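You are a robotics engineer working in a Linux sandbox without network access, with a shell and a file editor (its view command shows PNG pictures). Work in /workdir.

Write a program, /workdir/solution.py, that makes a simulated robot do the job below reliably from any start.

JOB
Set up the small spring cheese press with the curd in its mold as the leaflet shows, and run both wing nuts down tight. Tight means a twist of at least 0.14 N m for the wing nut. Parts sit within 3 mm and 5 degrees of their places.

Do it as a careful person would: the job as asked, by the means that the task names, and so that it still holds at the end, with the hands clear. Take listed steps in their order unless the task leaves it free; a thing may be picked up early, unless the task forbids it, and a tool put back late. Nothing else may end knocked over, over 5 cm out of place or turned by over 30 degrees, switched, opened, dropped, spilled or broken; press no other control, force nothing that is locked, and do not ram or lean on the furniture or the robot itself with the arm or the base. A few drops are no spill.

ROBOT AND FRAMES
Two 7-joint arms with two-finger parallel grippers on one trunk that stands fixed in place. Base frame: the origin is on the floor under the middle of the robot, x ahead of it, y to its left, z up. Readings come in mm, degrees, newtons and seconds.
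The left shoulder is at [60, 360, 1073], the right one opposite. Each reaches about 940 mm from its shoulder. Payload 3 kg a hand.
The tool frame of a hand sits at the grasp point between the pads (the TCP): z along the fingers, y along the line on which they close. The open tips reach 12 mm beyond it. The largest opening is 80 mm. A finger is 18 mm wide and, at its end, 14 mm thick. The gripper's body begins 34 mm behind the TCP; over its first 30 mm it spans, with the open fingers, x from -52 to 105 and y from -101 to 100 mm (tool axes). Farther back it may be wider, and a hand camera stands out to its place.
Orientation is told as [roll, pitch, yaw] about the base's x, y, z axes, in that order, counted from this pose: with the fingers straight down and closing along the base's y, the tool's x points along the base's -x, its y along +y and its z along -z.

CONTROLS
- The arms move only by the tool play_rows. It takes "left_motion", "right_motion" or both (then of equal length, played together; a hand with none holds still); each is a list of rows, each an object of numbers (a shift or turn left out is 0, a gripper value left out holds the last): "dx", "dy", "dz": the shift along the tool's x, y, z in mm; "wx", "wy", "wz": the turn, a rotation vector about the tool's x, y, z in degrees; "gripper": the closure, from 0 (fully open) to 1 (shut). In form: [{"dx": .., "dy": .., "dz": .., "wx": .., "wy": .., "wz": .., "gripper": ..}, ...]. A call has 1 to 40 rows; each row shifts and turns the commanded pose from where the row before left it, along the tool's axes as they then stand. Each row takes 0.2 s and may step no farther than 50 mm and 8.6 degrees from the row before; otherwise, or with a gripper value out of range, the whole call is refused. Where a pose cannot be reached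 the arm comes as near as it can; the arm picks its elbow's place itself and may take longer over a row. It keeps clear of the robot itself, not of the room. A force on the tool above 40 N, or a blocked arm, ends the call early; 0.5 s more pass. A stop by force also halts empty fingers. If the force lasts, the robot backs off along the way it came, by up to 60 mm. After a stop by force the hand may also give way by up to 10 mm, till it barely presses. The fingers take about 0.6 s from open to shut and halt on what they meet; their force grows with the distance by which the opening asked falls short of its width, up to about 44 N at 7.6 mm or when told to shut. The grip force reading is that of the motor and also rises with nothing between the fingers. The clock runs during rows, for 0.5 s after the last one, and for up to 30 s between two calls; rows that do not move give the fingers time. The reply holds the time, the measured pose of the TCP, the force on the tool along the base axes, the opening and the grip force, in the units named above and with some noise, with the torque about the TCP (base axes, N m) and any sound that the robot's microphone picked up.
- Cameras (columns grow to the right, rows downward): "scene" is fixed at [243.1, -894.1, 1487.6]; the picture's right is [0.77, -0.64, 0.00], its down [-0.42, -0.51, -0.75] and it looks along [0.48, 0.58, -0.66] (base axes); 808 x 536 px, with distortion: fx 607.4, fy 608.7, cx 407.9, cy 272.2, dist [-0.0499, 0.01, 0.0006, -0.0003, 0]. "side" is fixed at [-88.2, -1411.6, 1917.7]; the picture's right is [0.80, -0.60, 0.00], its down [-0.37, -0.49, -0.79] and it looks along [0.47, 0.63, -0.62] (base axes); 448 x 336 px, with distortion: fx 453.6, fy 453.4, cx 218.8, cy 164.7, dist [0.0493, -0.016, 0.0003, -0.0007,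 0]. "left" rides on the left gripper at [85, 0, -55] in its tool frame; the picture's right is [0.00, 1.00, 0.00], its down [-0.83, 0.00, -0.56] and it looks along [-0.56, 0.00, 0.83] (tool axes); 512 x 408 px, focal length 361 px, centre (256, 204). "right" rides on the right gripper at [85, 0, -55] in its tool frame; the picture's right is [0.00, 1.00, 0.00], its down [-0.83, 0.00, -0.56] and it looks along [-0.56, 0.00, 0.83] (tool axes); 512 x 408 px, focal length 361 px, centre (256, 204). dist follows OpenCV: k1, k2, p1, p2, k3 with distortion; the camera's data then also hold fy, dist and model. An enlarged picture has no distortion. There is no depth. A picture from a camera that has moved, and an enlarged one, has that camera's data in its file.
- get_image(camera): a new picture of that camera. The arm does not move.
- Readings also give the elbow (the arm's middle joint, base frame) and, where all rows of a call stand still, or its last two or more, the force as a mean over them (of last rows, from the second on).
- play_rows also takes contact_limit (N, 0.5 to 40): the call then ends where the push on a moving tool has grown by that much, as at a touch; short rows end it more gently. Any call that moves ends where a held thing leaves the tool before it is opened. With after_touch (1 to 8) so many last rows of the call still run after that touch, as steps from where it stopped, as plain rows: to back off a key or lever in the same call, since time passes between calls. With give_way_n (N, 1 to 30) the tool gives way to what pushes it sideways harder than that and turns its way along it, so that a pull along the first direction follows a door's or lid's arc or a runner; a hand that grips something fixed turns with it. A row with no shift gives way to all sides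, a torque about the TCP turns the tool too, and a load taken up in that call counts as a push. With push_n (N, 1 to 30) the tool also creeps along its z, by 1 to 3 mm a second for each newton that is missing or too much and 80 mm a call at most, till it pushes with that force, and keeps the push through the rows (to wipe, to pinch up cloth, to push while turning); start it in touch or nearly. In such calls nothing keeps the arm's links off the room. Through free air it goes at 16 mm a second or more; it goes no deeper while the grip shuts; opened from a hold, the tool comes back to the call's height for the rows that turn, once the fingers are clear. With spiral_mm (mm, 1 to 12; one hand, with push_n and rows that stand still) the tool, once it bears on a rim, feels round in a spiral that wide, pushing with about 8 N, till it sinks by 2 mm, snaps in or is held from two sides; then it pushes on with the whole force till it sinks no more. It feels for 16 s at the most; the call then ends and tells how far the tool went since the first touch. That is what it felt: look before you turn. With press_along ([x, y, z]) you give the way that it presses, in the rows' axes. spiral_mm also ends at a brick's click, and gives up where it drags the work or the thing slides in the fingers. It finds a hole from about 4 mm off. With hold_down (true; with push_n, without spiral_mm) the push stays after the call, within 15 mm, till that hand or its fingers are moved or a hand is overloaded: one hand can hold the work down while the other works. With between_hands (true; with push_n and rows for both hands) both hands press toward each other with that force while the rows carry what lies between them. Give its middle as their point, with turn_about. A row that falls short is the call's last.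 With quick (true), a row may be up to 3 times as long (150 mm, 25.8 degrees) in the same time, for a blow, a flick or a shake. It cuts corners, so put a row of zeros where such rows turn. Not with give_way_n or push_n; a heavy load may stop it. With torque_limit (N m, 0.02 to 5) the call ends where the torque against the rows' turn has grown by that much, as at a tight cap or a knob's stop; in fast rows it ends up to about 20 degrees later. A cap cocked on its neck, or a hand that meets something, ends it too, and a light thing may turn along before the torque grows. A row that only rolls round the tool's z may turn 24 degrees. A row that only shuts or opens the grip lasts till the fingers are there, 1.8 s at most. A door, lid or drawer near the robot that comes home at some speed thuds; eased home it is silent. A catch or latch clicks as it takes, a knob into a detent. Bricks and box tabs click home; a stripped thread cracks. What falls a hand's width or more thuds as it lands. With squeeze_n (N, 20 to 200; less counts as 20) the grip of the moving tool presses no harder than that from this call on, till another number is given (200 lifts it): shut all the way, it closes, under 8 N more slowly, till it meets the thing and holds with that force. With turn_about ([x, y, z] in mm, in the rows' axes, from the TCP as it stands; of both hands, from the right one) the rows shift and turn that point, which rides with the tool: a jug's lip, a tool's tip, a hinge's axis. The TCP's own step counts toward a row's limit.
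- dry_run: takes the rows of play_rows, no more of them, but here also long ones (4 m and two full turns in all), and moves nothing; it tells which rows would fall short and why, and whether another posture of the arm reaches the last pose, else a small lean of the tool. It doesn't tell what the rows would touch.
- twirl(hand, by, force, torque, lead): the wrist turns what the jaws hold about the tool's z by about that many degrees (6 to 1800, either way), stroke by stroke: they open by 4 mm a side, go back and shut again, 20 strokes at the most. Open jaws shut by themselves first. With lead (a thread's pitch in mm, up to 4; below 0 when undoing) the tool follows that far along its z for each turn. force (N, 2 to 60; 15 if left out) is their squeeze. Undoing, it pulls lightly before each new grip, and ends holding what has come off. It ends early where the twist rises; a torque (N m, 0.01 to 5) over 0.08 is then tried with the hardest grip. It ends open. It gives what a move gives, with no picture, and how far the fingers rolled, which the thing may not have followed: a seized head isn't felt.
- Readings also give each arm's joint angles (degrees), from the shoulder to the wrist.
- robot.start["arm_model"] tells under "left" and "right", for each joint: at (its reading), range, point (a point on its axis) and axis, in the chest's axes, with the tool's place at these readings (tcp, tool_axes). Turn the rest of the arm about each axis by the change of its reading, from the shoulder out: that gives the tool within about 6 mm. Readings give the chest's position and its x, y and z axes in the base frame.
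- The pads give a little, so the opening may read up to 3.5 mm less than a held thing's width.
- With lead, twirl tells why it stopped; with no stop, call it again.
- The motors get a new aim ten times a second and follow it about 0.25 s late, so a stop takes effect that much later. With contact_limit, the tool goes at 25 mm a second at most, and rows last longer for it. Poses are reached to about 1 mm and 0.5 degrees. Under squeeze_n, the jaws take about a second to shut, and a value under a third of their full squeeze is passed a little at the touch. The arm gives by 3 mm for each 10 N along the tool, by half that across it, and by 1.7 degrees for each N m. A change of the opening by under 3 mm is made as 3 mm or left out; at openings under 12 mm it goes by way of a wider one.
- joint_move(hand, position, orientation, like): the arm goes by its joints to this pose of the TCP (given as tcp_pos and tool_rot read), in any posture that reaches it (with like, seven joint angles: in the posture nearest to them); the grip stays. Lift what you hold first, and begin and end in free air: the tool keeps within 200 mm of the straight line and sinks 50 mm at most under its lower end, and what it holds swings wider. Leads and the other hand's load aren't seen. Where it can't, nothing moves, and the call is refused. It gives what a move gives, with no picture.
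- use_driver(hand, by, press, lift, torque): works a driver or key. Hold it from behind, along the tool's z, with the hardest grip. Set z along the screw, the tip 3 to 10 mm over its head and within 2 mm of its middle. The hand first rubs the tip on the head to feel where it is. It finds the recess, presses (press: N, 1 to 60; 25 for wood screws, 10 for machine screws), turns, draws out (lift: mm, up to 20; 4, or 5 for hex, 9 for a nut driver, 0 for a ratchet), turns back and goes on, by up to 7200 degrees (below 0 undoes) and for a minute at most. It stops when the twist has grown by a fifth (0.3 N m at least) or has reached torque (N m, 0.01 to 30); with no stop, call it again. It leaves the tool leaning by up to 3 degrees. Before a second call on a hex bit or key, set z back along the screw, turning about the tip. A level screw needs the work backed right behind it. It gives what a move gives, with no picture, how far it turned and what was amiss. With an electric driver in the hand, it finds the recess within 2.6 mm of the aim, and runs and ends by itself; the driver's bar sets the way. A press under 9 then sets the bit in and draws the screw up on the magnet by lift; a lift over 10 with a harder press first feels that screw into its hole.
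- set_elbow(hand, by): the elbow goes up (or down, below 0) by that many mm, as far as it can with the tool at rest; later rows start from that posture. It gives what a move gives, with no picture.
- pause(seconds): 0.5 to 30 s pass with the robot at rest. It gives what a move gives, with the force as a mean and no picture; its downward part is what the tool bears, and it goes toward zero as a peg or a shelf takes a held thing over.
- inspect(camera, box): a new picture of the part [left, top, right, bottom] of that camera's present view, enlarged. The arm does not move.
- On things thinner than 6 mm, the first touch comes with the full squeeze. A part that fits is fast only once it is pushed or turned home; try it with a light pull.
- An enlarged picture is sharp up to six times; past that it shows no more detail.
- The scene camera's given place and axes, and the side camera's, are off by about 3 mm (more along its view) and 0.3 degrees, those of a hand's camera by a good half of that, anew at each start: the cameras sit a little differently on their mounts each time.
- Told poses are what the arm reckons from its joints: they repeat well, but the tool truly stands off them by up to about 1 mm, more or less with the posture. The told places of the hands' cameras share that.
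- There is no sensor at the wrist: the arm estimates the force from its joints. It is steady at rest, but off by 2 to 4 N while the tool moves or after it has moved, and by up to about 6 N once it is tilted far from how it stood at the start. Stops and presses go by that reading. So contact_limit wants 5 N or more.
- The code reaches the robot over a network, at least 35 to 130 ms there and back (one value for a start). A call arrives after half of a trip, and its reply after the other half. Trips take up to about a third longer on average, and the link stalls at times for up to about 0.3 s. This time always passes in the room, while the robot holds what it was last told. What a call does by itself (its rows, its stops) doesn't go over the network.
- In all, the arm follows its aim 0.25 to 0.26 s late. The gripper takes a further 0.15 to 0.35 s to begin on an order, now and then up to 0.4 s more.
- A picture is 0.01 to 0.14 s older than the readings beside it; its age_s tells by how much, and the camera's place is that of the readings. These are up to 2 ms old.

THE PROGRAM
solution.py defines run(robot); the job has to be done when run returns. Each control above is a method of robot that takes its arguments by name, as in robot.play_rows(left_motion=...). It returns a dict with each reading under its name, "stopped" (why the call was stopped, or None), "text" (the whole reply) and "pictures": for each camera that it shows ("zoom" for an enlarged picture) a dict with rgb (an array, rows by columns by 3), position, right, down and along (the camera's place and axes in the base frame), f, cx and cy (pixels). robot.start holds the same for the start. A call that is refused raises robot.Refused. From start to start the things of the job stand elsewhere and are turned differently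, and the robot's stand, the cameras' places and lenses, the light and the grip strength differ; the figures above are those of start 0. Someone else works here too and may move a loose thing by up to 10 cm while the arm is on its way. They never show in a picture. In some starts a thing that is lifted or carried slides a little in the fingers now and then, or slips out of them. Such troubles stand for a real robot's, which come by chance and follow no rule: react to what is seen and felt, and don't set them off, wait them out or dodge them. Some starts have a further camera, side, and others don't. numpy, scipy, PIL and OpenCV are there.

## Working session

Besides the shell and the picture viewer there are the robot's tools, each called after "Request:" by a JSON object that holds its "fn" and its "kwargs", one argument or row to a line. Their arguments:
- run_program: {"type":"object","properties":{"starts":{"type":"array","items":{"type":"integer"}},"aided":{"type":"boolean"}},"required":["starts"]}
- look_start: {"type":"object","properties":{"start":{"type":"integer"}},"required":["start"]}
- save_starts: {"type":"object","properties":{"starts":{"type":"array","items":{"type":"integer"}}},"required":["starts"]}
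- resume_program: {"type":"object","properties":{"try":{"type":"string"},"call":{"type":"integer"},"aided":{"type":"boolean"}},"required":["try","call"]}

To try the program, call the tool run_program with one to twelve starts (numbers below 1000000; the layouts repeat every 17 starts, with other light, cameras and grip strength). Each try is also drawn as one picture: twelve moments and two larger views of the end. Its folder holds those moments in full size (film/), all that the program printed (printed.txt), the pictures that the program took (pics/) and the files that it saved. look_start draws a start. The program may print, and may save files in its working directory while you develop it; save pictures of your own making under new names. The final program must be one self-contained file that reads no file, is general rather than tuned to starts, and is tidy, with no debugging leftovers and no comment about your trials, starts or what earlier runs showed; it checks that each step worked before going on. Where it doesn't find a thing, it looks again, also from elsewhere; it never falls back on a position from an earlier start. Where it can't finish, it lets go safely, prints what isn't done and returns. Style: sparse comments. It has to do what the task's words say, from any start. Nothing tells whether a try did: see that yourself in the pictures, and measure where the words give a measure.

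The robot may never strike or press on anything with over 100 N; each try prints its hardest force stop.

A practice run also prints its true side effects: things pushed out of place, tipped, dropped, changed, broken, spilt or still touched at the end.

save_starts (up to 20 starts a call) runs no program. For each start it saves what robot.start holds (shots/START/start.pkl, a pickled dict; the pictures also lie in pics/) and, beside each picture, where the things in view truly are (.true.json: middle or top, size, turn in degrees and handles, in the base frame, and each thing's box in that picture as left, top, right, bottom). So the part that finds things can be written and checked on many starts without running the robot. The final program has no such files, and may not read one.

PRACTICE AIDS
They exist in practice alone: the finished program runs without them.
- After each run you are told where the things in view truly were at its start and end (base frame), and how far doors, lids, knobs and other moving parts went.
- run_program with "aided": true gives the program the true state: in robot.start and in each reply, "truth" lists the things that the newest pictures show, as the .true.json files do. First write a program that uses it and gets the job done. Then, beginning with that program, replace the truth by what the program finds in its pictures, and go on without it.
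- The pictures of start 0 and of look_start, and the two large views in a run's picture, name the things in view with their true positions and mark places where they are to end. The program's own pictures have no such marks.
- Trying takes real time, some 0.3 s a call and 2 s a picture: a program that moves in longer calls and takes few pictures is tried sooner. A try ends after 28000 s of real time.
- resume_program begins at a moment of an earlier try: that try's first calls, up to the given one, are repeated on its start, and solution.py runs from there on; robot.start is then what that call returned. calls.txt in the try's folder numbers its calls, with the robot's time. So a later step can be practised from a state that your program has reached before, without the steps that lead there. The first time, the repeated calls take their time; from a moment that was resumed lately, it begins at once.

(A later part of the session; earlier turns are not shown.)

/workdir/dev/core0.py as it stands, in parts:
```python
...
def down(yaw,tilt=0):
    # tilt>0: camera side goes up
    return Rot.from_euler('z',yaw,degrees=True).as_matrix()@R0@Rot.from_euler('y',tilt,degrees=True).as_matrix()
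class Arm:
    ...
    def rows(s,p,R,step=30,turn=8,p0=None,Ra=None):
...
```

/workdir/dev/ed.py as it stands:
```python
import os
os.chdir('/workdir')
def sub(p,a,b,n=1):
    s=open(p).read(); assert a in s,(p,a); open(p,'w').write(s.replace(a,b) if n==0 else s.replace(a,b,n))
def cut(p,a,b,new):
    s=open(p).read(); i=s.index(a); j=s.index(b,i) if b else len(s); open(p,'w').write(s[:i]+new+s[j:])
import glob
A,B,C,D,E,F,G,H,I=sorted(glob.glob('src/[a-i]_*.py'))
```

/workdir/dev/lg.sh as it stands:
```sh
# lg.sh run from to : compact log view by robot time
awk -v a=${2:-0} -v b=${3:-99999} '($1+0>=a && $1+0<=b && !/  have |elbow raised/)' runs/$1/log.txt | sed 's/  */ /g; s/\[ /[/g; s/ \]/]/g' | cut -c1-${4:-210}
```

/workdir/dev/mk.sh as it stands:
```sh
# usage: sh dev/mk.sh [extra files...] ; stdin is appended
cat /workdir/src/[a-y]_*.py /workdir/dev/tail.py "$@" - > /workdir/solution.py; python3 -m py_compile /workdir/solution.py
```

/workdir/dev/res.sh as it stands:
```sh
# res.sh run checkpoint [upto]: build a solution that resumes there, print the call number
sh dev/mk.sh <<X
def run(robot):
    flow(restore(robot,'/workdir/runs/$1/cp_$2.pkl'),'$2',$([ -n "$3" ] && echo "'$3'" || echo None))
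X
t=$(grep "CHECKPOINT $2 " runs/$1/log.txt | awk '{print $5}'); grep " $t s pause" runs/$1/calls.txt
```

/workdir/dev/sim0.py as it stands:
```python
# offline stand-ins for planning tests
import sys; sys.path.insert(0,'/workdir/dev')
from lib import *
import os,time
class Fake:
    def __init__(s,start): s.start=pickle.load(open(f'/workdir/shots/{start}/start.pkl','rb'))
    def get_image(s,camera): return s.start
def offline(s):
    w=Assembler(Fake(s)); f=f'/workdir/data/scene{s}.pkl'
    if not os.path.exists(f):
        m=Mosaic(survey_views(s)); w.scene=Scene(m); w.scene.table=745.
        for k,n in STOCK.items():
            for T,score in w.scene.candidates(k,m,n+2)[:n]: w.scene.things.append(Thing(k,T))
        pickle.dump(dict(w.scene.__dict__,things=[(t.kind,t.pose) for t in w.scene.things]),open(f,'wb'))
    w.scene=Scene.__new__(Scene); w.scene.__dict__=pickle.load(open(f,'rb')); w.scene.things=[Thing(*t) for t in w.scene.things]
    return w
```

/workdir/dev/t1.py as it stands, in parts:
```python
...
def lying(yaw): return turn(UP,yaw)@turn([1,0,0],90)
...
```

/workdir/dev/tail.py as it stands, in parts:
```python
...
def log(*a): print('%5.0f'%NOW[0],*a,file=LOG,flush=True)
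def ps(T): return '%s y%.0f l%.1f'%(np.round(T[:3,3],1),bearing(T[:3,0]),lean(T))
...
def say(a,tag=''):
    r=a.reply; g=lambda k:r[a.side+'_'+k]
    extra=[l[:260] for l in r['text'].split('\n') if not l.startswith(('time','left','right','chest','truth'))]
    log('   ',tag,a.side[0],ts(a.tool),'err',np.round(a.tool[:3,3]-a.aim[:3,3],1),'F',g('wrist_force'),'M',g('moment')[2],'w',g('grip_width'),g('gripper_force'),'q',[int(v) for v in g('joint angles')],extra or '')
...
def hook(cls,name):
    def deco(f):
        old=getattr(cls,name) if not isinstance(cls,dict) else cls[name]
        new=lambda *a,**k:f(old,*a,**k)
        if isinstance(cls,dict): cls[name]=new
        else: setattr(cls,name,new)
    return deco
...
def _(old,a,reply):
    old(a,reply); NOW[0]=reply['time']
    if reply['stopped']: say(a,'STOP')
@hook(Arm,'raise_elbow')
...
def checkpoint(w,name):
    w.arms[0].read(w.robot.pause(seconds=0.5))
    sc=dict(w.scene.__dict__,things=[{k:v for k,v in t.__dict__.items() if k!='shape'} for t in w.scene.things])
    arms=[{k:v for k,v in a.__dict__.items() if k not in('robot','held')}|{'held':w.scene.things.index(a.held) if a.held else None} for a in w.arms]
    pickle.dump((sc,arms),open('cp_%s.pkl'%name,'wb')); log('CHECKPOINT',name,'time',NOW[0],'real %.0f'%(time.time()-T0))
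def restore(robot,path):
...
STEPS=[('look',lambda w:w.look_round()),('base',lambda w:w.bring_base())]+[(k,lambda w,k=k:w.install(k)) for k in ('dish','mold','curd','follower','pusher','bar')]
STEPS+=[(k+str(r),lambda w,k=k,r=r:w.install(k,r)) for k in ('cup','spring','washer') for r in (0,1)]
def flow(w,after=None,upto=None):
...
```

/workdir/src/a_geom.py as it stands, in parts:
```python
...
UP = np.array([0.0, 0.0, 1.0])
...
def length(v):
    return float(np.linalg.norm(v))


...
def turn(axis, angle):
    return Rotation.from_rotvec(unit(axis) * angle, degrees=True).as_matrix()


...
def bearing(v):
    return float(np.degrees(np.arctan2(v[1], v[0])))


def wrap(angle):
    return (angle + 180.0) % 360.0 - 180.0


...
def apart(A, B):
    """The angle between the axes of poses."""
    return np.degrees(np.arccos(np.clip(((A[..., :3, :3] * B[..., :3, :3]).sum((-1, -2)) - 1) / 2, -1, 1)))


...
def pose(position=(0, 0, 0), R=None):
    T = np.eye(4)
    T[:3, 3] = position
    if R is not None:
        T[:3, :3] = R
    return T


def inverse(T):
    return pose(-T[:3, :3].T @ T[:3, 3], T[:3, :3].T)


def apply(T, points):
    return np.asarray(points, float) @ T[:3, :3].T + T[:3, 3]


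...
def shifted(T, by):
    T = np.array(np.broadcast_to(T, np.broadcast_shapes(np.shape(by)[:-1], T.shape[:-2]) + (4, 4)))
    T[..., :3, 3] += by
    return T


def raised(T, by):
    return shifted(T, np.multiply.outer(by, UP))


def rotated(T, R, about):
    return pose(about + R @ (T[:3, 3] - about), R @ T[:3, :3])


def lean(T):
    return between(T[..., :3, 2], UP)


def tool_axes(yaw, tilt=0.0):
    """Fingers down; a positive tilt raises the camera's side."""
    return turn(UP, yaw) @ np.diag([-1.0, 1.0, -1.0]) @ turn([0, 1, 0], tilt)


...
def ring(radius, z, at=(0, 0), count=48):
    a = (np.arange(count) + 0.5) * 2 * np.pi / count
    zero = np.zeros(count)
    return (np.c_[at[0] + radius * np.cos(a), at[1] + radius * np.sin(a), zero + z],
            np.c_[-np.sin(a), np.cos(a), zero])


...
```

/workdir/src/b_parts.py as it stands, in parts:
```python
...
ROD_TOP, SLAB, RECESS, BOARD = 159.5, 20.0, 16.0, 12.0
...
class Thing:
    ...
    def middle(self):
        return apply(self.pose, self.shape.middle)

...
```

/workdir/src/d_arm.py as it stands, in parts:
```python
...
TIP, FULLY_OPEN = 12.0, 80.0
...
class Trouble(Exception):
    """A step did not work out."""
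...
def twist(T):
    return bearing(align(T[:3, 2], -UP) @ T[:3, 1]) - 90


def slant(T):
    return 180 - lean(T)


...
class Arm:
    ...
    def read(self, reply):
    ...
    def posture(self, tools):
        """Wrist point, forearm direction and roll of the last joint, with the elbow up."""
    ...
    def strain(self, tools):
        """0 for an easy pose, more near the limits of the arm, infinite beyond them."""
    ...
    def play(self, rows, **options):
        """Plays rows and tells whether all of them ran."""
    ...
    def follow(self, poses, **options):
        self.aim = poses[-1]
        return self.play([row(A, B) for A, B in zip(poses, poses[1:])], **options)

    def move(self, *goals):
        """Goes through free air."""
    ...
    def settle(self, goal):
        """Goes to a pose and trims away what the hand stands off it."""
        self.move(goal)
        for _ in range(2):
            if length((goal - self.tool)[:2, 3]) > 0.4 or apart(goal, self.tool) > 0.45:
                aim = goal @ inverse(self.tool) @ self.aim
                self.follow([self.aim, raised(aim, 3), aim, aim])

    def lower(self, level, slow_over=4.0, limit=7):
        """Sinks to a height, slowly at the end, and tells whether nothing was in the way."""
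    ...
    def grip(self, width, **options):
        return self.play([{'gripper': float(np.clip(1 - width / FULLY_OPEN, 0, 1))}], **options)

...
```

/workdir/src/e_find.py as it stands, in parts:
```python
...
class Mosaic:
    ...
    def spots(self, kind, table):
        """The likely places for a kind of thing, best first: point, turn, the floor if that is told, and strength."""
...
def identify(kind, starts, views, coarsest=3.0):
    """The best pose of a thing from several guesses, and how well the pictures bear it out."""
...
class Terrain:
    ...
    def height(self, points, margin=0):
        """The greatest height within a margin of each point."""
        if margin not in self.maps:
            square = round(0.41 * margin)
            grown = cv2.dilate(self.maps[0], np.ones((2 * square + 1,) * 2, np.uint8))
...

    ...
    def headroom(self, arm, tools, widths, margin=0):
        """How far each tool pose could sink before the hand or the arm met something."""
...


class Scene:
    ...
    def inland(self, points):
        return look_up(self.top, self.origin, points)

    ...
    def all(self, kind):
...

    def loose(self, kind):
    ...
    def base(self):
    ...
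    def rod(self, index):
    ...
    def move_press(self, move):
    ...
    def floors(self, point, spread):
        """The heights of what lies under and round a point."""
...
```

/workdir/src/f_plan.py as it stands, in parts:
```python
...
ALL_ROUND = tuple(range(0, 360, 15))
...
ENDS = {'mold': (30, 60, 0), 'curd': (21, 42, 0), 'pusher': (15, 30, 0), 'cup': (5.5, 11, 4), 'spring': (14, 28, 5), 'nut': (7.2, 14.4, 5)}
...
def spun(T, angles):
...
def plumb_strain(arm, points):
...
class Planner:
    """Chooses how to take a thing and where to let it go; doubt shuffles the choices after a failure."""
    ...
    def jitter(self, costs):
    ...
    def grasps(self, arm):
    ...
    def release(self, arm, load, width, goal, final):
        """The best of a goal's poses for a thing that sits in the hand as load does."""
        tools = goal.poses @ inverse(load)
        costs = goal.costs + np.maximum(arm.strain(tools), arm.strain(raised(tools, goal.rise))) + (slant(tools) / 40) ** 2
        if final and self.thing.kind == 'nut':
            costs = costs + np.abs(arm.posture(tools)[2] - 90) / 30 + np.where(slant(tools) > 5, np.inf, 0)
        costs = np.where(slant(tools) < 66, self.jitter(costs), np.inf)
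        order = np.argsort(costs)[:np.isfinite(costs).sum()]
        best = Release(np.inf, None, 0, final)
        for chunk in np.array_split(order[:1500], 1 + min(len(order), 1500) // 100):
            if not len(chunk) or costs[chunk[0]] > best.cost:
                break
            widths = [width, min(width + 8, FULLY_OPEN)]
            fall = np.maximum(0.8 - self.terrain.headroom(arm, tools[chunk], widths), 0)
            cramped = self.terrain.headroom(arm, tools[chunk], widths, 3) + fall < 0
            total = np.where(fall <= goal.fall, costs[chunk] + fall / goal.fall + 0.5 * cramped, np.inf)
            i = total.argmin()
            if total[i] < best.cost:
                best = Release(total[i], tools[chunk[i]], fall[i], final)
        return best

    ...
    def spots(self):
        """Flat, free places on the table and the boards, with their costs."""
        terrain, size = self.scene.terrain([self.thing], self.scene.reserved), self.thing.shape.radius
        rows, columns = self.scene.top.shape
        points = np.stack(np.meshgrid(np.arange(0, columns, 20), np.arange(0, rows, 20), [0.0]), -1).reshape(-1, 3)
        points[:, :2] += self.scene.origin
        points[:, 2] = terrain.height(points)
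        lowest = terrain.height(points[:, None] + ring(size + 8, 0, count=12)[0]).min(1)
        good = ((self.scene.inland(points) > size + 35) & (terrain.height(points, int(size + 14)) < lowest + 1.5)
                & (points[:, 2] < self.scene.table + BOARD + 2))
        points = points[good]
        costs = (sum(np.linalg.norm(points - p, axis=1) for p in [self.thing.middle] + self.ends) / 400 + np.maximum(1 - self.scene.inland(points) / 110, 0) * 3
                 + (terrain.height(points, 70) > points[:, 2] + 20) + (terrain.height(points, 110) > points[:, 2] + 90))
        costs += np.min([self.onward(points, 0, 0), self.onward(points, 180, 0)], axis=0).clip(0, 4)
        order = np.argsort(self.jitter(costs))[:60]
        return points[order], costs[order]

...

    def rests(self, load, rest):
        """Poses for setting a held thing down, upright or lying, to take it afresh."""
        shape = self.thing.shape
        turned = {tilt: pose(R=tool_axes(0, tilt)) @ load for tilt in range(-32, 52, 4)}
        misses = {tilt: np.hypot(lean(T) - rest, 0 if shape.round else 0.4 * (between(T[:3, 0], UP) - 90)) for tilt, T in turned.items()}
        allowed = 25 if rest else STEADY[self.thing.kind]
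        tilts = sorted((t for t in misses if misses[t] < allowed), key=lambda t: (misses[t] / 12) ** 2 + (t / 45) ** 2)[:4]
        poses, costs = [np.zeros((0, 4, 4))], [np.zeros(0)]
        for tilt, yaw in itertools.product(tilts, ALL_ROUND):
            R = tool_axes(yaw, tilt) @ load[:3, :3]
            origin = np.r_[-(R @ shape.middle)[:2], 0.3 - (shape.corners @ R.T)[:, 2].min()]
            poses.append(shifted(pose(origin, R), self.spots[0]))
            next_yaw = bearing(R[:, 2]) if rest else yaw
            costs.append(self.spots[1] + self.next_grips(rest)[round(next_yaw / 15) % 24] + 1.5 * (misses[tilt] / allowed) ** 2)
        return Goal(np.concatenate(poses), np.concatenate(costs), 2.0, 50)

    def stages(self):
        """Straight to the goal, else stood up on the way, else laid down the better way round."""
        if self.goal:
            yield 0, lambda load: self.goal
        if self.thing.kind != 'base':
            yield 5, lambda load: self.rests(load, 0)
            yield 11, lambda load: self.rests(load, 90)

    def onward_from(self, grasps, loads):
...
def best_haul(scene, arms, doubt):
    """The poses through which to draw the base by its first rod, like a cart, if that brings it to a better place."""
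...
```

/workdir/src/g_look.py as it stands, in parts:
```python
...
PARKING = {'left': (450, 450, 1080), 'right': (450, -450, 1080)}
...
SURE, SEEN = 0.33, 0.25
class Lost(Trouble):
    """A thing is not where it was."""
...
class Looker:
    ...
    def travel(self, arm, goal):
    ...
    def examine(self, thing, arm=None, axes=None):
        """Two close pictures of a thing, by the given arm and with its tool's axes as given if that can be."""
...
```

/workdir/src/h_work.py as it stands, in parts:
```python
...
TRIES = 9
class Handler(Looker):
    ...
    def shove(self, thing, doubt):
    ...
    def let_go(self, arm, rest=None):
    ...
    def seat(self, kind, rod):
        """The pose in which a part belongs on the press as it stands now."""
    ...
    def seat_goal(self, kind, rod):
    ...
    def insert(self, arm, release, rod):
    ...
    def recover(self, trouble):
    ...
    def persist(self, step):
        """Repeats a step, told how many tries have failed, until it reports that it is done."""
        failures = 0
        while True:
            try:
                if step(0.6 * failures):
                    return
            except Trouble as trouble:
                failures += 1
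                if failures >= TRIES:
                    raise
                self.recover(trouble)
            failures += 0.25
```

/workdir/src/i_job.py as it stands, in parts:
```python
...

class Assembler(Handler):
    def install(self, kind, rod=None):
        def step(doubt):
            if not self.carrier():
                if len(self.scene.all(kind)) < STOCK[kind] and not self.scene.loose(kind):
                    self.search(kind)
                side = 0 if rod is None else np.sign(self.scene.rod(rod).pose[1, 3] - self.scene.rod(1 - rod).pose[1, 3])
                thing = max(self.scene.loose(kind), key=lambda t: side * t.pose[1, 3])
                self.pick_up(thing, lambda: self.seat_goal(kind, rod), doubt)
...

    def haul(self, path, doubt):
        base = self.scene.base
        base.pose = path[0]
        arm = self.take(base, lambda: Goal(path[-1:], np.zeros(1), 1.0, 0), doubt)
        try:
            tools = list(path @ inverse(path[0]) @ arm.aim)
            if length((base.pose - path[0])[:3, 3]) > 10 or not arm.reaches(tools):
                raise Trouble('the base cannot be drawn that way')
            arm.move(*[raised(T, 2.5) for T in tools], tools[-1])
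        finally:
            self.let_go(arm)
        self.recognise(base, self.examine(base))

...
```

```bash
cd /workdir; sed -i 's/torque_limit=0.12/torque_limit=0.3/; s/for d in \[-4\]\*2+\[4\]\*16+\[-4\]\*10:/for d in [-4]*2+[4]*9+[-4]*10:/' solution.py; tail -8 solution.py
```

```text
        arm.settle(raised(T,-0.625*k)); arm.grip(0,squeeze_n=20); w0=arm.width; m0=M(arm); y0=twist(arm.tool)
        ok=arm.play([{'wz':15,'dz':1.25/24}]*12,torque_limit=0.3); arm.aim=arm.tool
        log(k,'w',w0,'M0',m0,'turned %.0f'%((y0-twist(arm.tool))%360),'M',arm.reply['right_moment'][2],M(arm),'F',arm.force,arm.stopped)
        if not ok: break
        arm.grip(52)
    checkpoint(w,'seat'); arm.grip(0,squeeze_n=200); y0=twist(arm.tool)
    for d in [-4]*2+[4]*9+[-4]*10:
        arm.play([{'wz':d}]); log('step',d,'at %.1f'%wrap(y0-twist(arm.tool)),'M',M(arm),'F',arm.force,'w',arm.width,arm.reply.get('sound',''),[l for l in arm.reply['text'].split('\n') if 'sound' in l or 'heard' in l])
```

Request:
{"fn": "resume_program", "kwargs": {
  "try": "020_start2",
  "call": 912
}}

```text
start 2: the program ran to its end; ended at 1215 s after 117 calls; force stops 0; side effects: press nut is still touched; picture: runs/022_start2/film.png
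truly, at the start (base frame, mm): spring press base middle [864.0, -122.0, 825.0], turned -3.0 degrees; whey dish middle [841.0, 180.0, 768.0], turned 98.0 degrees; cheese mold middle [791.0, 50.0, 787.0], turned -72.0 degrees; drained curd middle [839.0, -385.0, 778.0], turned -90.0 degrees; maple follower middle [839.0, -470.0, 773.0], turned -90.0 degrees; walnut pusher middle [931.0, -421.0, 760.0], turned -154.0 degrees; oak crossbar middle [755.0, -465.0, 774.0], turned -90.0 degrees; spring cup middle [688.0, 175.0, 762.0], turned -85.0 degrees; press spring middle [629.0, 197.0, 759.0], turned -108.0 degrees; wide washer middle [699.0, 74.0, 766.0], turned -92.0 degrees; spring cup middle [707.0, -397.0, 762.0], turned 105.0 degrees; press spring middle [626.0, -416.0, 759.0], turned 121.0 degrees; wide washer middle [685.0, -495.0, 766.0], turned -90.0 degrees; wing nut middle [666.0, -78.0, 753.0], turned 86.0 degrees; wing nut middle [702.0, -624.0, 753.0], turned 65.0 degrees; cheese mold board middle [775.0, 101.0, 758.0], turned -92.0 degrees
truly, at the end (base frame, mm): spring press base middle [700.0, -170.0, 825.0], turned 16.0 degrees; whey dish middle [700.0, -170.0, 772.0], turned 113.0 degrees; cheese mold middle [699.0, -170.0, 795.0], turned -115.0 degrees; maple follower middle [699.0, -170.0, 823.0], turned -74.0 degrees; walnut pusher middle [698.0, -169.0, 834.0], turned -18.0 degrees; oak crossbar middle [700.0, -169.0, 856.0], turned 16.0 degrees; spring cup middle [772.0, -149.0, 868.0], turned -145.0 degrees; press spring middle [773.0, -148.0, 880.0], turned 127.0 degrees; wide washer middle [772.0, -149.0, 895.0], turned -78.0 degrees; spring cup middle [628.0, -190.0, 868.0], turned 46.0 degrees; press spring middle [629.0, -191.0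, 880.0], turned -103.0 degrees; wide washer middle [628.0, -190.0, 895.0], turned -79.0 degrees; wing nut middle [654.0, -66.0, 755.0], turned 48.0 degrees; wing nut middle [628.0, -190.0, 908.0], turned 150.0 degrees; curd board middle [760.0, -466.0, 758.0], turned -90.0 degrees; cheese mold board middle [775.0, 101.0, 758.0], turned -92.0 degrees
```

```bash
cd /workdir; r=$(ls runs | tail -1); echo $r; sh dev/lg.sh $r 0 9999 140 | grep -v " grip \|STOP\|touch" | sed 's/ q \[[-0-9, ]*\]//' | head -60
```

```text
022_start2
 990 lowered False 2.4 over the level F [0. -0.2 -0.9]
 995 turned r [628.9 -190.2 920.8] y-31 s3.7 err [0. 0. 0.] F [-2.5, -1.0, 5.6] M 0.03 w 37.8 18.0 
 995 [628.6 -190.2 903.] y60 l0.3
 1013 0 w 37.8 M0 0.09 turned 180 M 0.06 0.04 F [2.2 -1.3 1.7] None
 1029 1 w 37.8 M0 0.06 turned 180 M -0.02 -0.03 F [2.4 -1.2 0.1] None
 1045 2 w 37.8 M0 0.02 turned 180 M 0.07 0.09 F [2. -1.8 0.9] None
 1062 3 w 37.8 M0 -0.06 turned 180 M -0.01 -0.01 F [-0.3 -0.2 -1.5] None
 1079 4 w 37.8 M0 0.13 turned 180 M 0.14 0.14 F [-1.3 -0.3 0.9] None
 1095 5 w 37.8 M0 0.0 turned 180 M 0.02 -0.01 F [0.7 0.8 -0.3] None
 1113 6 w 37.8 M0 0.03 turned 180 M 0.06 0.06 F [-4.8 -1.1 0.] None
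 1129 7 w 37.8 M0 0.01 turned 180 M 0.14 0.15 F [-4.9 -0.2 0.3] None
 1147 8 w 37.8 M0 0.14 turned 180 M 0.07 0.05 F [-3.9 0.6 0.8] None
 1164 9 w 37.8 M0 0.16 turned 167 M -0.04 0.02 F [0.8 -0.6 -1.3] None
 1165 CHECKPOINT seat time 1165.3 real 475
 1169 step -4 at -3.8 M 0.0 F [0.5 -0.5 -1.3] w 15.6 []
 1171 step -4 at -7.9 M 0.02 F [-0.2 -0.5 -0.5] w 15.6 []
 1174 step 4 at -3.8 M 0.03 F [0.1 -0.5 -1.6] w 15.3 []
 1176 step 4 at 0.0 M 0.1 F [-1.7 -0.8 -1.7] w 15.0 []
 1178 step 4 at 3.9 M 0.09 F [-0.9 -1. -0.9] w 15.0 []
 1180 step 4 at 7.9 M 0.11 F [-1. -0.1 -1.1] w 15.0 []
 1183 step 4 at 11.8 M 0.16 F [-0.2 0.2 -1.8] w 15.0 []
 1185 step 4 at 15.8 M 0.15 F [-0.3 -0.1 -1.4] w 15.0 []
 1188 step 4 at 19.7 M 0.14 F [-1.2 0.8 -1.1] w 15.0 []
 1190 step 4 at 23.6 M 0.13 F [-1. 0. -1.4] w 15.0 []
 1192 step 4 at 27.4 M 0.21 F [-1.1 -0.5 -1.] w 15.0 []
 1194 step -4 at 24.6 M -0.16 F [-0.9 -0.1 -1.1] w 15.0 []
 1197 step -4 at 20.5 M -0.08 F [0.1 -0.3 -0.8] w 15.0 []
 1199 step -4 at 16.4 M 0.04 F [0.5 -0.8 -1.1] w 15.0 []
 1202 step -4 at 12.2 M -0.06 F [-0.1 -1.1 -0.8] w 15.0 []
 1204 step -4 at 8.2 M -0.01 F [-0.6 -0.6 -1.1] w 15.0 []
 1206 step -4 at 4.1 M -0.04 F [-1.4 -0.7 -1.1] w 15.0 []
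 1208 step -4 at 0.1 M 0.0 F [-0.6 -0.3 -1.8] w 15.0 []
 1211 step -4 at -4.0 M -0.04 F [-0.5 0. -2.3] w 15.0 []
 1213 step -4 at -7.9 M 0.04 F [-0.9 -0.5 -2.] w 15.0 []
 1215 step -4 at -12.0 M -0.03 F [-0.5 -1.1 -1.5] w 15.0 []
```

```bash
cd /workdir; grep " 1165.3 s pause" runs/022_start2/calls.txt; sh dev/mk.sh <<'E'
def M(arm):
    arm.read(arm.robot.pause(seconds=1.0)); return arm.reply[arm.side+'_moment'][2]
def run(robot):
    w=restore(robot,'/workdir/runs/022_start2/cp_seat.pkl'); arm=w.arms[1]; rod=w.scene.rod(0).pose[:3,3]
    arm.grip(70); arm.move(raised(arm.aim,40))
    nut=Thing('nut',pose(rod-8*UP))
    def look():
        views=w.examine(nut,arm,arm.aim[:3,:3])
        nut.pose,s=identify('nut',list(spun(pose(rod-8*UP),range(0,180,15))),views,1.2); log('nut',ps(nut.pose),s)
    look()
    tools=np.array([pose(nut.pose[:3,3]+17*UP,tool_axes(bearing(nut.pose[:3,0])+f)) for f in (0,180)])
    T=tools[np.abs(arm.posture(tools)[2]-60).argmin()]; log('roll',arm.posture(T)[2])
    w.travel(arm,raised(T,30)); arm.grip(23); arm.settle(raised(T,20)); arm.lower(T[2,3]); say(arm,'down')
    checkpoint(w,'span'); y0=twist(arm.tool)
    for d in [10]*3+[3]*20+[-3]*6:
        arm.play([{'wz':d}]); m=arm.reply['right_moment'][2]; log('step',d,'at %.1f'%wrap(y0-twist(arm.tool)),'M',m,M(arm),'F',arm.force,'w',arm.width,arm.reply['right_gripper_force'],[l for l in arm.reply['text'].split('\n') if not l.startswith(('time','left','right','chest'))])
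    arm.grip(40); arm.move(raised(arm.aim,40)); look()
E
```

```text
986 1165.3 s pause
```

Request:
{"fn": "resume_program", "kwargs": {
  "try": "022_start2",
  "call": 986
}}

```text
start 2: the program crashed; ended at 1256 s after 74 calls; force stops 0; side effects: none; picture: runs/023_start2/film.png
truly, at the start (base frame, mm): spring press base middle [864.0, -122.0, 825.0], turned -3.0 degrees; whey dish middle [841.0, 180.0, 768.0], turned 98.0 degrees; cheese mold middle [791.0, 50.0, 787.0], turned -72.0 degrees; drained curd middle [839.0, -385.0, 778.0], turned -90.0 degrees; maple follower middle [839.0, -470.0, 773.0], turned -90.0 degrees; walnut pusher middle [931.0, -421.0, 760.0], turned -154.0 degrees; oak crossbar middle [755.0, -465.0, 774.0], turned -90.0 degrees; spring cup middle [688.0, 175.0, 762.0], turned -85.0 degrees; press spring middle [629.0, 197.0, 759.0], turned -108.0 degrees; wide washer middle [699.0, 74.0, 766.0], turned -92.0 degrees; spring cup middle [707.0, -397.0, 762.0], turned 105.0 degrees; press spring middle [626.0, -416.0, 759.0], turned 121.0 degrees; wide washer middle [685.0, -495.0, 766.0], turned -90.0 degrees; wing nut middle [666.0, -78.0, 753.0], turned 86.0 degrees; wing nut middle [702.0, -624.0, 753.0], turned 65.0 degrees; cheese mold board middle [775.0, 101.0, 758.0], turned -92.0 degrees
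truly, at the end (base frame, mm): spring press base middle [702.0, -204.0, 825.0], turned -12.0 degrees; whey dish middle [702.0, -205.0, 772.0], turned 86.0 degrees; cheese mold middle [701.0, -204.0, 795.0], turned -142.0 degrees; maple follower middle [701.0, -204.0, 823.0], turned -101.0 degrees; walnut pusher middle [701.0, -203.0, 834.0], turned -45.0 degrees; oak crossbar middle [703.0, -204.0, 856.0], turned -12.0 degrees; spring cup middle [776.0, -218.0, 868.0], turned -172.0 degrees; press spring middle [777.0, -218.0, 880.0], turned 100.0 degrees; wide washer middle [776.0, -218.0, 895.0], turned -104.0 degrees; spring cup middle [629.0, -189.0, 868.0], turned 18.0 degrees; press spring middle [629.0, -190.0, 880.0], turned -130.0 degrees; wide washer middle [629.0, -189.0, 895.0], turned -106.0 degrees; wing nut middle [654.0, -66.0, 755.0], turned 48.0 degrees; wing nut middle [628.0, -188.0, 908.0], turned 83.0 degrees; curd board middle [760.0, -466.0, 758.0], turned -90.0 degrees; cheese mold board middle [775.0, 101.0, 758.0], turned -92.0 degrees
Traceback (most recent call last):
  File "solution.py", line 1871, in run
    arm.grip(40); arm.move(raised(arm.aim,40)); look()
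                  ~~~~~~~~^^^^^^^^^^^^^^^^^^^^
  File "solution.py", line 644, in move
    raise Trouble('the hand fell short of its aim')
<run_path>.Trouble: the hand fell short of its aim
```

```bash
cd /workdir; r=$(ls runs | tail -1); echo $r; sh dev/lg.sh $r 0 9999 140 | grep -v " grip \|touch" | sed 's/ q \[[-0-9, ]*\]//' | head -60
```

```text
023_start2
 1172 seatfit #1 nut 0.42 [627.8 -190.6 898.6] y130 l0.4
 1172 nut [627.8 -190.6 898.6] y130 l0.4 0.42360637
 1172 roll 68.82693817319068
 1184 lowered True 0.2 over the level F [-0.6 -2.1 0.1]
 1184 down r [627.5 -190.2 915.8] y130 s0.0 err [-0.3 0.3 -0.2] F [-0.6, -2.1, 0.1] M 0.18 w 22.2 0.0 
 1185 CHECKPOINT span time 1185.1 real 544
 1187 step 10 at 10.2 M 0.08 0.08 F [-1.5 0.4 -0.7] w 22.2 0.1 []
 1190 step 10 at 20.2 M 0.02 0.01 F [-0.7 -0.2 -1.3] w 22.2 0.1 []
 1192 step 10 at 30.0 M 0.09 0.08 F [-0.6 -0.3 -1.1] w 22.2 0.0 []
 1194 step 3 at 33.1 M 0.05 0.05 F [-0.8 0.1 -1.] w 22.2 0.1 []
 1197 step 3 at 36.1 M 0.11 0.1 F [-0.1 -0.1 -1.3] w 22.2 0.2 []
 1199 step 3 at 38.9 M 0.17 0.16 F [0.1 -0.6 -1.4] w 22.2 0.0 []
 1201 step 3 at 42.0 M 0.09 0.09 F [1.3 1.4 -0.9] w 22.2 1.0 []
 1204 step 3 at 45.1 M 0.17 0.16 F [-0.5 -0.7 -3.5] w 22.8 2.1 []
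 1206 step 3 at 48.0 M 0.13 0.12 F [-0.8 -1. -1.2] w 22.8 1.7 []
 1209 step 3 at 50.8 M 0.2 0.2 F [-0.8 -0.7 -1.4] w 22.8 3.2 []
 1211 step 3 at 53.7 M 0.14 0.13 F [-0.8 0. -1.6] w 22.8 3.0 []
 1213 step 3 at 56.8 M 0.21 0.19 F [-0.9 -0.6 -0.9] w 22.8 2.7 []
 1216 step 3 at 59.7 M 0.21 0.21 F [-0.3 -1.1 -1.] w 23.1 3.1 []
 1218 step 3 at 62.8 M 0.29 0.28 F [-0.6 -1.3 -1.3] w 23.1 3.9 []
 1220 step 3 at 65.7 M 0.39 0.37 F [0.4 -0.6 -0.6] w 23.1 3.7 []
 1221 STOP r [627.4 -190.5 914.9] y62 s0.0 err [-0.4 0. -1.1] F [0.6, 1.3, -1.4] M 0.32 w 21.3 7.7 ['stopped
 1223 step 3 at 68.7 M 0.32 0.27 F [0.4 -0.1 -1.1] w 21.0 7.2 []
 1225 step 3 at 70.8 M 0.6 0.6 F [0.8 0.7 -1.3] w 21.6 9.3 []
 1228 step 3 at 74.1 M 0.31 0.3 F [2.5 2.1 -2.1] w 21.0 7.6 []
 1230 step 3 at 77.0 M 0.47 0.43 F [0.4 1.8 -2.1] w 21.3 8.2 []
 1232 step 3 at 80.4 M 0.21 0.21 F [2.4 -0.1 -1.7] w 21.0 6.7 []
 1234 step 3 at 83.0 M 0.39 0.38 F [1.4 -0.4 -2.] w 21.3 7.7 []
 1237 step 3 at 86.0 M 0.22 0.25 F [0.2 2.4 0.4] w 21.3 7.4 []
 1239 step 3 at 89.3 M 0.18 0.18 F [2. -0.9 0.1] w 21.0 6.7 []
 1242 step -3 at 86.8 M 0.11 0.1 F [-0.1 -1.3 -2.1] w 22.8 0.0 []
 1245 step -3 at 83.5 M 0.03 0.03 F [0.2 -0.4 -1.6] w 22.8 0.1 []
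 1247 step -3 at 80.6 M -0.02 -0.02 F [-0.9 0.1 -2.] w 22.8 0.0 []
 1249 step -3 at 77.6 M -0.03 -0.05 F [-0.9 -1.1 -2.] w 22.8 0.1 []
 1252 step -3 at 74.9 M 0.0 0.0 F [-0.6 -0.7 -2.3] w 22.8 0.0 []
 1254 step -3 at 71.7 M 0.02 0.02 F [-1. -0.2 -1.4] w 22.8 0.1 []
```

```bash
cd /workdir; python3 - <<'E'
exec(open('/workdir/dev/ed.py').read())
# planner: staging
sub(F,"""            costs = costs + np.abs(arm.posture(tools)[2] - 90) / 30 + np.where(slant(tools) > 5, np.inf, 0)""",
"""            turned = shifted(pose(R=turn(UP, 180)) @ shifted(tools, -self.ends[0]), self.ends[0])
            costs = costs + arm.strain(turned) + np.abs(arm.posture(tools)[2] - 100) / 30 + np.where(slant(tools) > 10, np.inf, slant(tools) / 6)""")
cut(F,"        points = np.stack(np.meshgrid(np.arange(0, columns, 20)","    def rests(",'''        points = np.stack(np.meshgrid(np.arange(0, columns, 15), np.arange(0, rows, 15), [0.0]), -1).reshape(-1, 3)
        points[:, :2] += self.scene.origin
        points[:, 2] = terrain.height(points)
        lowest = terrain.height(points[:, None] + ring(min(size + 8, 40), 0, count=12)[0]).min(1)
        room = int(size + 14) if size < 40 else int(size + 6)
        good = (self.scene.inland(points) > max(size + 15, 55)) & (terrain.height(points, room) < lowest + 1.5)
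        points = points[good & (points[:, 2] < self.scene.table + BOARD + 2)]
        costs = (sum(np.linalg.norm(points - p, axis=1) for p in [self.thing.middle] + self.ends) / 400
                 + 3 * np.maximum(1 - self.scene.inland(points) / 110, 0)
                 + (terrain.height(points, 70) > points[:, 2] + 20) + (terrain.height(points, 110) > points[:, 2] + 90))
        costs += np.min([self.onward(points, yaw, 0) for yaw in (0, 180)], axis=0).clip(0, 3)
        order = np.argsort(self.jitter(costs))[:80]
        return points[order], costs[order]

    def onward(self, points, yaw, tilt, terrain=None, last=True):
        """The cost of gripping again at these points; the last grip must be made by an arm that reaches the goal."""
        tools = shifted(pose(R=tool_axes(yaw, tilt)), points + 20 * UP)
        width = min(2 * self.thing.shape.radius + 10, 64)
        costs = []
        for arm in self.arms:
            onward = sum(plumb_strain(arm, end) for end in self.ends) if last else 0
            blocked = terrain.headroom(arm, tools, [width]) < 0 if terrain else False
            costs.append(np.where(blocked, np.inf, arm.strain(tools) + onward))
        return np.min(costs, axis=0)

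    @functools.lru_cache(None)
    def next_grips(self, rest):
        """For each turn and spot, the cost of the next grip on a thing left upright or lying."""
        terrain, free = self.scene.terrain([self.thing], self.scene.reserved), self.thing.shape.round and not rest
        ways = ((0, 46, 0), (180, -30, 0)) if rest else ((0, 0, 0), (0, 28, 1.5)) if free else ((0, 0, 0), (180, 0, 0))
        costs = np.min([[self.onward(self.spots[0], yaw + flip, tilt, terrain, not rest) + toll for yaw in ALL_ROUND]
                        for flip, tilt, toll in ways], axis=0)
        return np.broadcast_to(np.sort(costs, axis=0)[1], costs.shape) if free else costs

''')
sub(F,"""            yield 5, lambda load: self.rests(load, 0)
            yield 11""","""            yield 5, lambda load: self.rests(load, 0)
        if self.thing.kind in ENDS and lean(self.thing.pose) > 45:
            yield 11""")
cut(H,"        failures = 0\n        while True:",None,'''        failures, trouble = 0, Trouble('there is no headway')
        while failures < TRIES:
            try:
                if failures and not isinstance(trouble, Mended):
                    pass
            finally:
                pass
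''')
cut(H,"        failures, trouble = 0, Trouble('there is no headway')",None,'''        failures, trouble = 0, None
        while failures < TRIES:
            try:
                if trouble:
                    self.recover(trouble)
                trouble = None
                if step(0.6 * failures):
                    return
                failures += 0.25
            except Trouble as error:
                failures, trouble = failures + 1, error
        raise trouble or Trouble('there is no headway')
''')
sub(I,"class Assembler(Handler):",'''# The thread, how far a nut runs down it, the twists (N m) for running down and for the last nip, and the jaws' gap as a spanner.
PITCH, NUT_TRAVEL, SNUG, TIGHT, SPANNER = 1.25, 7.0, 0.2, 0.25, 23.0


class Assembler(Handler):''')
sub(I,"    def haul(",'''    def start_nut(self, arm, release, rod):
        arm.lower(release.tool[2, 3], 8, 5)
        axis = (arm.aim @ arm.load)[:3, 3]
        poses = [rotated(arm.aim, turn(UP, -angle), axis) for angle in range(0, 201, 8)]
        arm.follow(poses, push_n=5, press_along=[float(v) for v in -arm.aim[2, :3]])
        self.read_nut(self.let_go(arm), rod, arm)

    def read_nut(self, nut, rod, arm):
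        """Finds how a nut is turned on its rod, and tells how far it has yet to go down."""
        views, tip = self.examine(nut, arm, arm.aim[:3, :3]), self.scene.rod(rod).pose[:3, 3]
        starts = [pose(tip - depth * UP, turn(UP, yaw)) for depth in (0.5, 3.5, 6.5) for yaw in range(0, 180, 12)]
        nut.pose, score = identify('nut', starts, views, 1.2)
        nut.placed = score > SEEN and length((nut.middle - tip)[:2]) < 6
        if not nut.placed:
            raise Lost(nut)
        return nut.pose[2, 3] - tip[2] + NUT_TRAVEL

    def straddle(self, arm, nut, across, opening):
        """Lowers the open jaws plumb round a nut, turned by so much from the line of its wings."""
        tools = np.array([pose(np.r_[nut.middle[:2], nut.pose[2, 3] + 17], tool_axes(bearing(nut.pose[:3, 0]) + across + flip))
                          for flip in (0, 180)])
        tool = tools[np.abs(arm.posture(tools)[2] - 40).argmin()]
        self.travel(arm, raised(tool, 35))
        arm.grip(opening)
        arm.settle(raised(tool, 22))
        if not arm.lower(tool[2, 3]) and arm.tool[2, 3] > tool[2, 3] + 3:
            raise Trouble('the fingers met the wings of the nut')

    def run_down(self, arm, nut, gap):
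        """Spins a nut down by the tips of its wings, and tells whether it came to a stop."""
        self.straddle(arm, nut, 90, 56)
        by = np.clip(180 * round(2 * gap / PITCH + 3), 360, 1800)
        arm.read(self.robot.twirl(hand=arm.side, by=float(by), force=15, torque=SNUG, lead=PITCH))
        arm.aim, stopped = arm.tool, bool(arm.stopped)
        arm.grip(FULLY_OPEN)
        arm.move(raised(arm.aim, 30))
        return stopped

    def nip(self, arm, nut, rod):
        """Bears on the wings with the edges of the pads till the twist is reached or the whole press turns with the nut."""
        self.straddle(arm, nut, -20, SPANNER)
        start = arm.tool

        def twist_on(degrees, step, **options):
            ran = arm.play([{'wz': step}] * round(degrees / step), **options)
            arm.aim = arm.tool
            return ran
        reached = not twist_on(36, 2, torque_limit=TIGHT) and 'torque' in arm.stopped and apart(start, arm.tool) > 15
        if reached:
            twist_on(4, 2)
        twist_on(-20, -10)
        arm.grip(SPANNER + 12)
        arm.move(raised(arm.aim, 30))
        return abs(self.follow_press(rod)) > 1.5 or reached

    def follow_press(self, rod):
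        """Tells by how much the press has turned about a rod."""
        bar, tip = self.scene.all('bar')[0], self.scene.rod(rod).pose[:3, 3]
        starts = [rotated(bar.pose, turn(UP, angle), tip) for angle in range(2, -20, -2)]
        T, score = identify('bar', starts, self.examine(bar), 2.0)
        if score < SEEN:
            raise Lost(self.scene.base)
        move = T @ inverse(bar.pose)
        turned = bearing(move[:3, 0])
        self.scene.move_press(shifted(rotated(pose(), turn(UP, turned), bar.middle), (apply(move, bar.middle) - bar.middle) * (1 - UP)))
        return turned

    def tighten(self, rod):
        nips_left = 0

        def step(doubt):
            nonlocal nips_left
            tip = self.scene.rod(rod).pose[:3, 3]
            nut = next((t for t in self.scene.all('nut') if t.placed and length(t.middle - tip) < 40), None)
            if not nut:
                return self.install('nut', rod)
            arm = min(self.arms, key=lambda a: plumb_strain(a, tip) + length(a.tool[:3, 3] - tip) / 1000)
            gap = self.read_nut(nut, rod, arm)
            if nips_left and gap < 3:
                nips_left -= 1
                return self.nip(arm, nut, rod)
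            nips_left = 3 * self.run_down(arm, nut, gap)
        self.persist(step)

    def haul(''')
sub('dev/tail.py',"for k in ('cup','spring','washer') for r in (0,1)]","for k in ('cup','spring','washer','nut') for r in (0,1)]+[('tight%d'%r,lambda w,r=r:w.tighten(r)) for r in (0,1)]")
open('dev/tail.py','a').write('''@hook(Assembler,'read_nut')
def _(old,w,nut,rod,arm):
    g=old(w,nut,rod,arm); log('  NUT gap %.1f'%g,'off',(nut.middle-w.scene.rod(rod).pose[:3,3])[:2]); return g
@hook(Assembler,'follow_press')
def _(old,w,rod):
    g=old(w,rod); log('  PRESS turned %.1f'%g); return g
@hook(Arm,'play')
def _(old,a,rows,**k):
    T=a.tool; r=old(a,rows,**k)
    if 'push_n' in k or 'torque_limit' in k or list(rows[0])==['wz']: log('    TURN %.0f sank %.1f'%((twist(T)-twist(a.tool)+90)%360-90,T[2,3]-a.tool[2,3]),'M',a.reply[a.side+'_moment'][2],'F',a.force,'w',a.width,a.reply[a.side+'_gripper_force'],a.stopped and a.stopped[:90])
    return r
''')
sub('dev/tail.py',"    if reply['stopped']: say(a,'STOP')","    if reply['stopped'] or 'strokes' in reply: say(a,'STOP')\n    for l in reply['text'].split('\\n'):\n        if 'sound' in l or 'heard' in l: log('SOUND',l[:150])")
E
sh dev/res.sh 019_start2 washer1
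cat > dev/t5.py <<'E'
# plans for every part on the given layouts, after the haul
import sys; sys.path.insert(0,'/workdir/dev')
from sim0 import *
for s in map(int,sys.argv[1:]):
    w=offline(s); sc=w.scene; out=[]
    for a in w.arms: a.tool=a.aim=pose(PARKING[a.side],tool_axes(0))
    for _ in range(3):
        p=best_haul(sc,w.arms,0)
        if p is None: break
        sc.base.pose=p[-1]
    for k,r in [(k,None) for k in ('dish','mold','curd','follower','pusher','bar')]+[(k,r) for k in ('cup','spring','washer','nut') for r in (0,1)]:
        side=0 if r is None else np.sign(sc.rod(r).pose[1,3]-sc.rod(1-r).pose[1,3])
        t=max(sc.loose(k),key=lambda t:side*t.pose[1,3]); txt=''
        for n in range(4):
            P=Planner(sc,w.arms,t,w.seat_goal(k,r)); gs=sorted((g for a in w.arms for g in P.grasps(a)),key=lambda g:g.cost)
            g,rel=P.onward_from(gs,[inverse(g.tool)@t.pose for g in gs])
            if not g:
                sh=P.shove()
                if not sh: txt+='!!NONE(n%d)'%len(gs); break
                txt+='>'; t.pose=shifted(t.pose,(sh[3]-t.middle)*0.7); t.pose[2,3]+=sc.floors(t.middle,0)[0]-apply(t.pose,t.shape.corners)[:,2].min(); continue
            txt+='%s%.0f'%(g.arm.side[0],g.cost+rel.cost)
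            if rel.final: break
            T=rel.tool@inverse(g.tool)@t.pose; txt+='~' if lean(T)>45 else '_'
            if lean(T)<45: T=pose(np.r_[apply(T,t.shape.middle)[:2],sc.floors(T[:3,3],0)[0]],turn(UP,bearing(T[:3,0])))
            t.pose=T
        t.pose=w.seat(k,r); t.placed=True; out.append(k[:3]+':'+txt)
    print(s,ps(sc.base.pose)[:-5],' '.join(out),flush=True)
E
(python3 dev/t5.py 0 1 2 3 4 5 6 7 8 > /tmp/a.txt 2>&1 &  python3 dev/t5.py 9 10 11 12 13 14 15 16 > /tmp/b.txt 2>&1; wait); cat /tmp/a.txt /tmp/b.txt
```

```text
784 852.5 s pause
0 [ 733.5 -180.7  745. ] y-54 dis:l4_r1 mol:r1 cur:r2 fol:r6_r1 pus:r1 bar:r2 cup:l1 cup:r1 spr:l2 spr:r5 was:r2 was:r2 nut:r6~l5_r2 nut:r6_r2
1 [ 683.  -101.8  745. ] y-7 dis:l2 mol:l1 cur:r2 fol:r5 pus:r8 bar:r2 cup:l1 cup:r1 spr:l3~r7 spr:r1 was:l2 was:r2 nut:l3~l5_l2 nut:>r6_r2
2 [ 683.1 -188.4  745. ] y9 dis:l2 mol:l3 cur:r2 fol:r1 pus:r7 bar:r2 cup:r1 cup:r2 spr:r5 spr:r2 was:r2 was:r3 nut:r4~r5_r1 nut:l4~l5_r2
3 [ 715.9 -178.3  745. ] y-40 dis:l4_r1 mol:r2 cur:r2 fol:r1 pus:r7_r1 bar:r2 cup:l4 cup:r1 spr:l2 spr:r1 was:l3 was:r3 nut:!!NONE(n0) nut:r4~r5_r2
4 [ 705.2 -163.1  745. ] y-10 dis:l3 mol:r1 cur:r2 fol:r2 pus:r6_r1 bar:r2 cup:l1 cup:r5~r4 spr:r5 spr:r2 was:l2 was:r3 nut:>r7_l2 nut:r5_r2
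5 [ 713.4 -164.1  745. ] y-10 dis:l4 mol:r3 cur:r2 fol:r2 pus:r7_r1 bar:r2 cup:l3 cup:r1 spr:l2 spr:r2 was:l3 was:r2 nut:r4~l5_r2 nut:>r5_r2
6 [ 710.7 -169.3  745. ] y-14 dis:l4 mol:l3 cur:r2 fol:r6 pus:r1 bar:r2 cup:r1 cup:r1 spr:l5~r6 spr:r2 was:l2 was:r2 nut:!!NONE(n0) nut:r4~r5_r2
7 [ 661.7 -120.2  745. ] y-34 dis:l2 mol:l1 cur:r2 fol:r8 pus:r5_r1 bar:r2 cup:l1 cup:r1 spr:l2 spr:r1 was:l3 was:r2 nut:r4~l5_r2 nut:>r4~r5_r1
8 [ 704.6 -178.2  745. ] y-52 dis:l6 mol:r2 cur:r2 fol:r5_r1 pus:r6_r1 bar:r2 cup:l7 cup:r1 spr:l2 spr:r2 was:l2 was:r2 nut:l3~l5_l2 nut:r4~r5_r2
9 [ 709.4 -177.   745. ] y-20 dis:l6 mol:r1 cur:r2 fol:r7 pus:r7_r1 bar:r2 cup:r3 cup:r1 spr:l2 spr:r2 was:r2 was:r3 nut:r5~l5_r2 nut:>r5_r2
10 [ 709.1 -173.7  745. ] y-19 dis:l6 mol:r3 cur:r2 fol:r7 pus:r8 bar:r2 cup:r1 cup:r1 spr:l4 spr:r2 was:r2 was:r3 nut:!!NONE(n0) nut:r5_r2
11 [ 730.1 -142.7  745. ] y-16 dis:l5 mol:l3 cur:r2 fol:r1 pus:r5_r1 bar:r2 cup:l5 cup:r1 spr:l2 spr:r2 was:l2 was:r2 nut:>l5~r5_r1 nut:>r6~r6_r2
12 [ 727.3 -148.9  745. ] y-22 dis:l6 mol:r3 cur:r2 fol:r2 pus:r7_r1 bar:r2 cup:l2 cup:r1 spr:l4 spr:r1 was:l2 was:r3 nut:l2~l5_r2 nut:>r6_r1
13 [ 673.9 -197.5  745. ] y2 dis:l2 mol:l3 cur:r2 fol:r1 pus:r6_r1 bar:r2 cup:r1 cup:r2 spr:r2~r5 spr:r3 was:r2 was:r2 nut:r4~r5_r2 nut:l4~r5_r2
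14 [ 684.1 -101.1  745. ] y-8 dis:l6 mol:l1 cur:r7 fol:r1 pus:r7 bar:r2 cup:l1 cup:r1 spr:l2 spr:r4~r5 was:l2 was:r2 nut:l5_r2 nut:r1
15 [ 712.2 -187.   745. ] y-30 dis:>>!!NONE(n38) mol:r2 cur:r2 fol:r7 pus:r1 bar:r2 cup:l1 cup:r1 spr:l2 spr:r5 was:l3 was:r2 nut:!!NONE(n0) nut:r5_r2
16 [ 709.3 -125.9  745. ] y19 dis:l1 mol:l2 cur:r2 fol:r1 pus:r2 bar:r2 cup:r1 cup:r3 spr:r3~r5 spr:r3 was:r2 was:r3 nut:r3~r5_r1 nut:>l6_r2
```

Request:
{"fn": "resume_program", "kwargs": {
  "try": "019_start2",
  "call": 784
}}

```text
start 2: the program ran to its end; ended at 1094 s after 213 calls; force stops 0; side effects: none; picture: runs/024_start2/film.png
truly, at the start (base frame, mm): spring press base middle [864.0, -122.0, 825.0], turned -3.0 degrees; whey dish middle [841.0, 180.0, 768.0], turned 98.0 degrees; cheese mold middle [791.0, 50.0, 787.0], turned -72.0 degrees; drained curd middle [839.0, -385.0, 778.0], turned -90.0 degrees; maple follower middle [839.0, -470.0, 773.0], turned -90.0 degrees; walnut pusher middle [931.0, -421.0, 760.0], turned -154.0 degrees; oak crossbar middle [755.0, -465.0, 774.0], turned -90.0 degrees; spring cup middle [688.0, 175.0, 762.0], turned -85.0 degrees; press spring middle [629.0, 197.0, 759.0], turned -108.0 degrees; wide washer middle [699.0, 74.0, 766.0], turned -92.0 degrees; spring cup middle [707.0, -397.0, 762.0], turned 105.0 degrees; press spring middle [626.0, -416.0, 759.0], turned 121.0 degrees; wide washer middle [685.0, -495.0, 766.0], turned -90.0 degrees; wing nut middle [666.0, -78.0, 753.0], turned 86.0 degrees; wing nut middle [702.0, -624.0, 753.0], turned 65.0 degrees; cheese mold board middle [775.0, 101.0, 758.0], turned -92.0 degrees
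truly, at the end (base frame, mm): spring press base middle [662.0, -199.0, 825.0], turned 19.0 degrees; whey dish middle [661.0, -200.0, 772.0], turned 117.0 degrees; cheese mold middle [660.0, -199.0, 795.0], turned -111.0 degrees; maple follower middle [660.0, -200.0, 823.0], turned -70.0 degrees; walnut pusher middle [659.0, -199.0, 834.0], turned -14.0 degrees; oak crossbar middle [661.0, -199.0, 856.0], turned 20.0 degrees; spring cup middle [732.0, -174.0, 868.0], turned -139.0 degrees; press spring middle [732.0, -173.0, 880.0], turned 133.0 degrees; wide washer middle [732.0, -174.0, 895.0], turned -68.0 degrees; spring cup middle [591.0, -224.0, 868.0], turned 51.0 degrees; press spring middle [592.0, -224.0, 880.0], turned -99.0 degrees; wide washer middle [590.0, -223.0, 895.0], turned -75.0 degrees; wing nut middle [732.0, -174.0, 914.0], turned -118.0 degrees; wing nut middle [591.0, -224.0, 914.0], turned 60.0 degrees; cheese mold board middle [775.0, 101.0, 758.0], turned -92.0 degrees; curd board middle [760.0, -466.0, 758.0], turned -90.0 degrees
trying again: the nut is not where it was
trying again: the hand fell short of its aim
trying again: the hand fell short of its aim
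trying again: stopped in row 3 (right hand): the held thing left the tool; the commanded pose is now the measured one
e 1840, in <lambda>
    new=lambda *a,**k:f(old,*a,**k)
                      ~^^^^^^^^^^^^
  File "solution.py", line 1886, in _
    fit,stayed,slid,view=w.fit; new=inverse(arm.tool)@fit.pose; mid=fit.shape.middle
    ^^^^^^^^^^^^^^^^^^^^
ValueError: not enough values to unpack (expected 4, got 2)

real 398 sim 1094
```

```bash
cd /workdir; r=$(ls runs | tail -1); echo $r; sh dev/lg.sh $r 0 9999 330 | grep "==\|NUT\|PRESS\|TURN\|strokes\|TROUB\|seatfit\|SOUND\|Error\|CHECK" | sed 's/ q \[[-0-9, ]*\]//; s/ err .* w / w /' | cut -c1-190 | head -60
```

```text
024_start2
 0 == nut0
 859 TROUBLE the nut is not where it was
 992 TURN 200 sank 1.3 M 0.07 F [-5.2 -0.6 4.9] w 37.8 18.1 None
 1000 seatfit #10 nut 0.49 [628.6 -190.6 904.7] y55 l0.7
 1000 NUT gap 6.4 off [-0.71 -0.16]
 1001 CHECKPOINT nut0 time 1001.4 real 174
 1001 == nut1
 1046 TURN 200 sank 2.4 M 0.03 F [0.5 -1. 5.6] w 37.8 18.1 None
 1051 TROUBLE the hand fell short of its aim
 1081 TROUBLE the hand fell short of its aim
 1090 TROUBLE stopped in row 3 (right hand): the held thing left the tool; the commanded pose is now the measured one
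 log('==',n); f(w); checkpoint(w,n)
 log('TROUBLE',trouble); return old(w,trouble)
ValueError: not enough values to unpack (expected 4, got 2)
```

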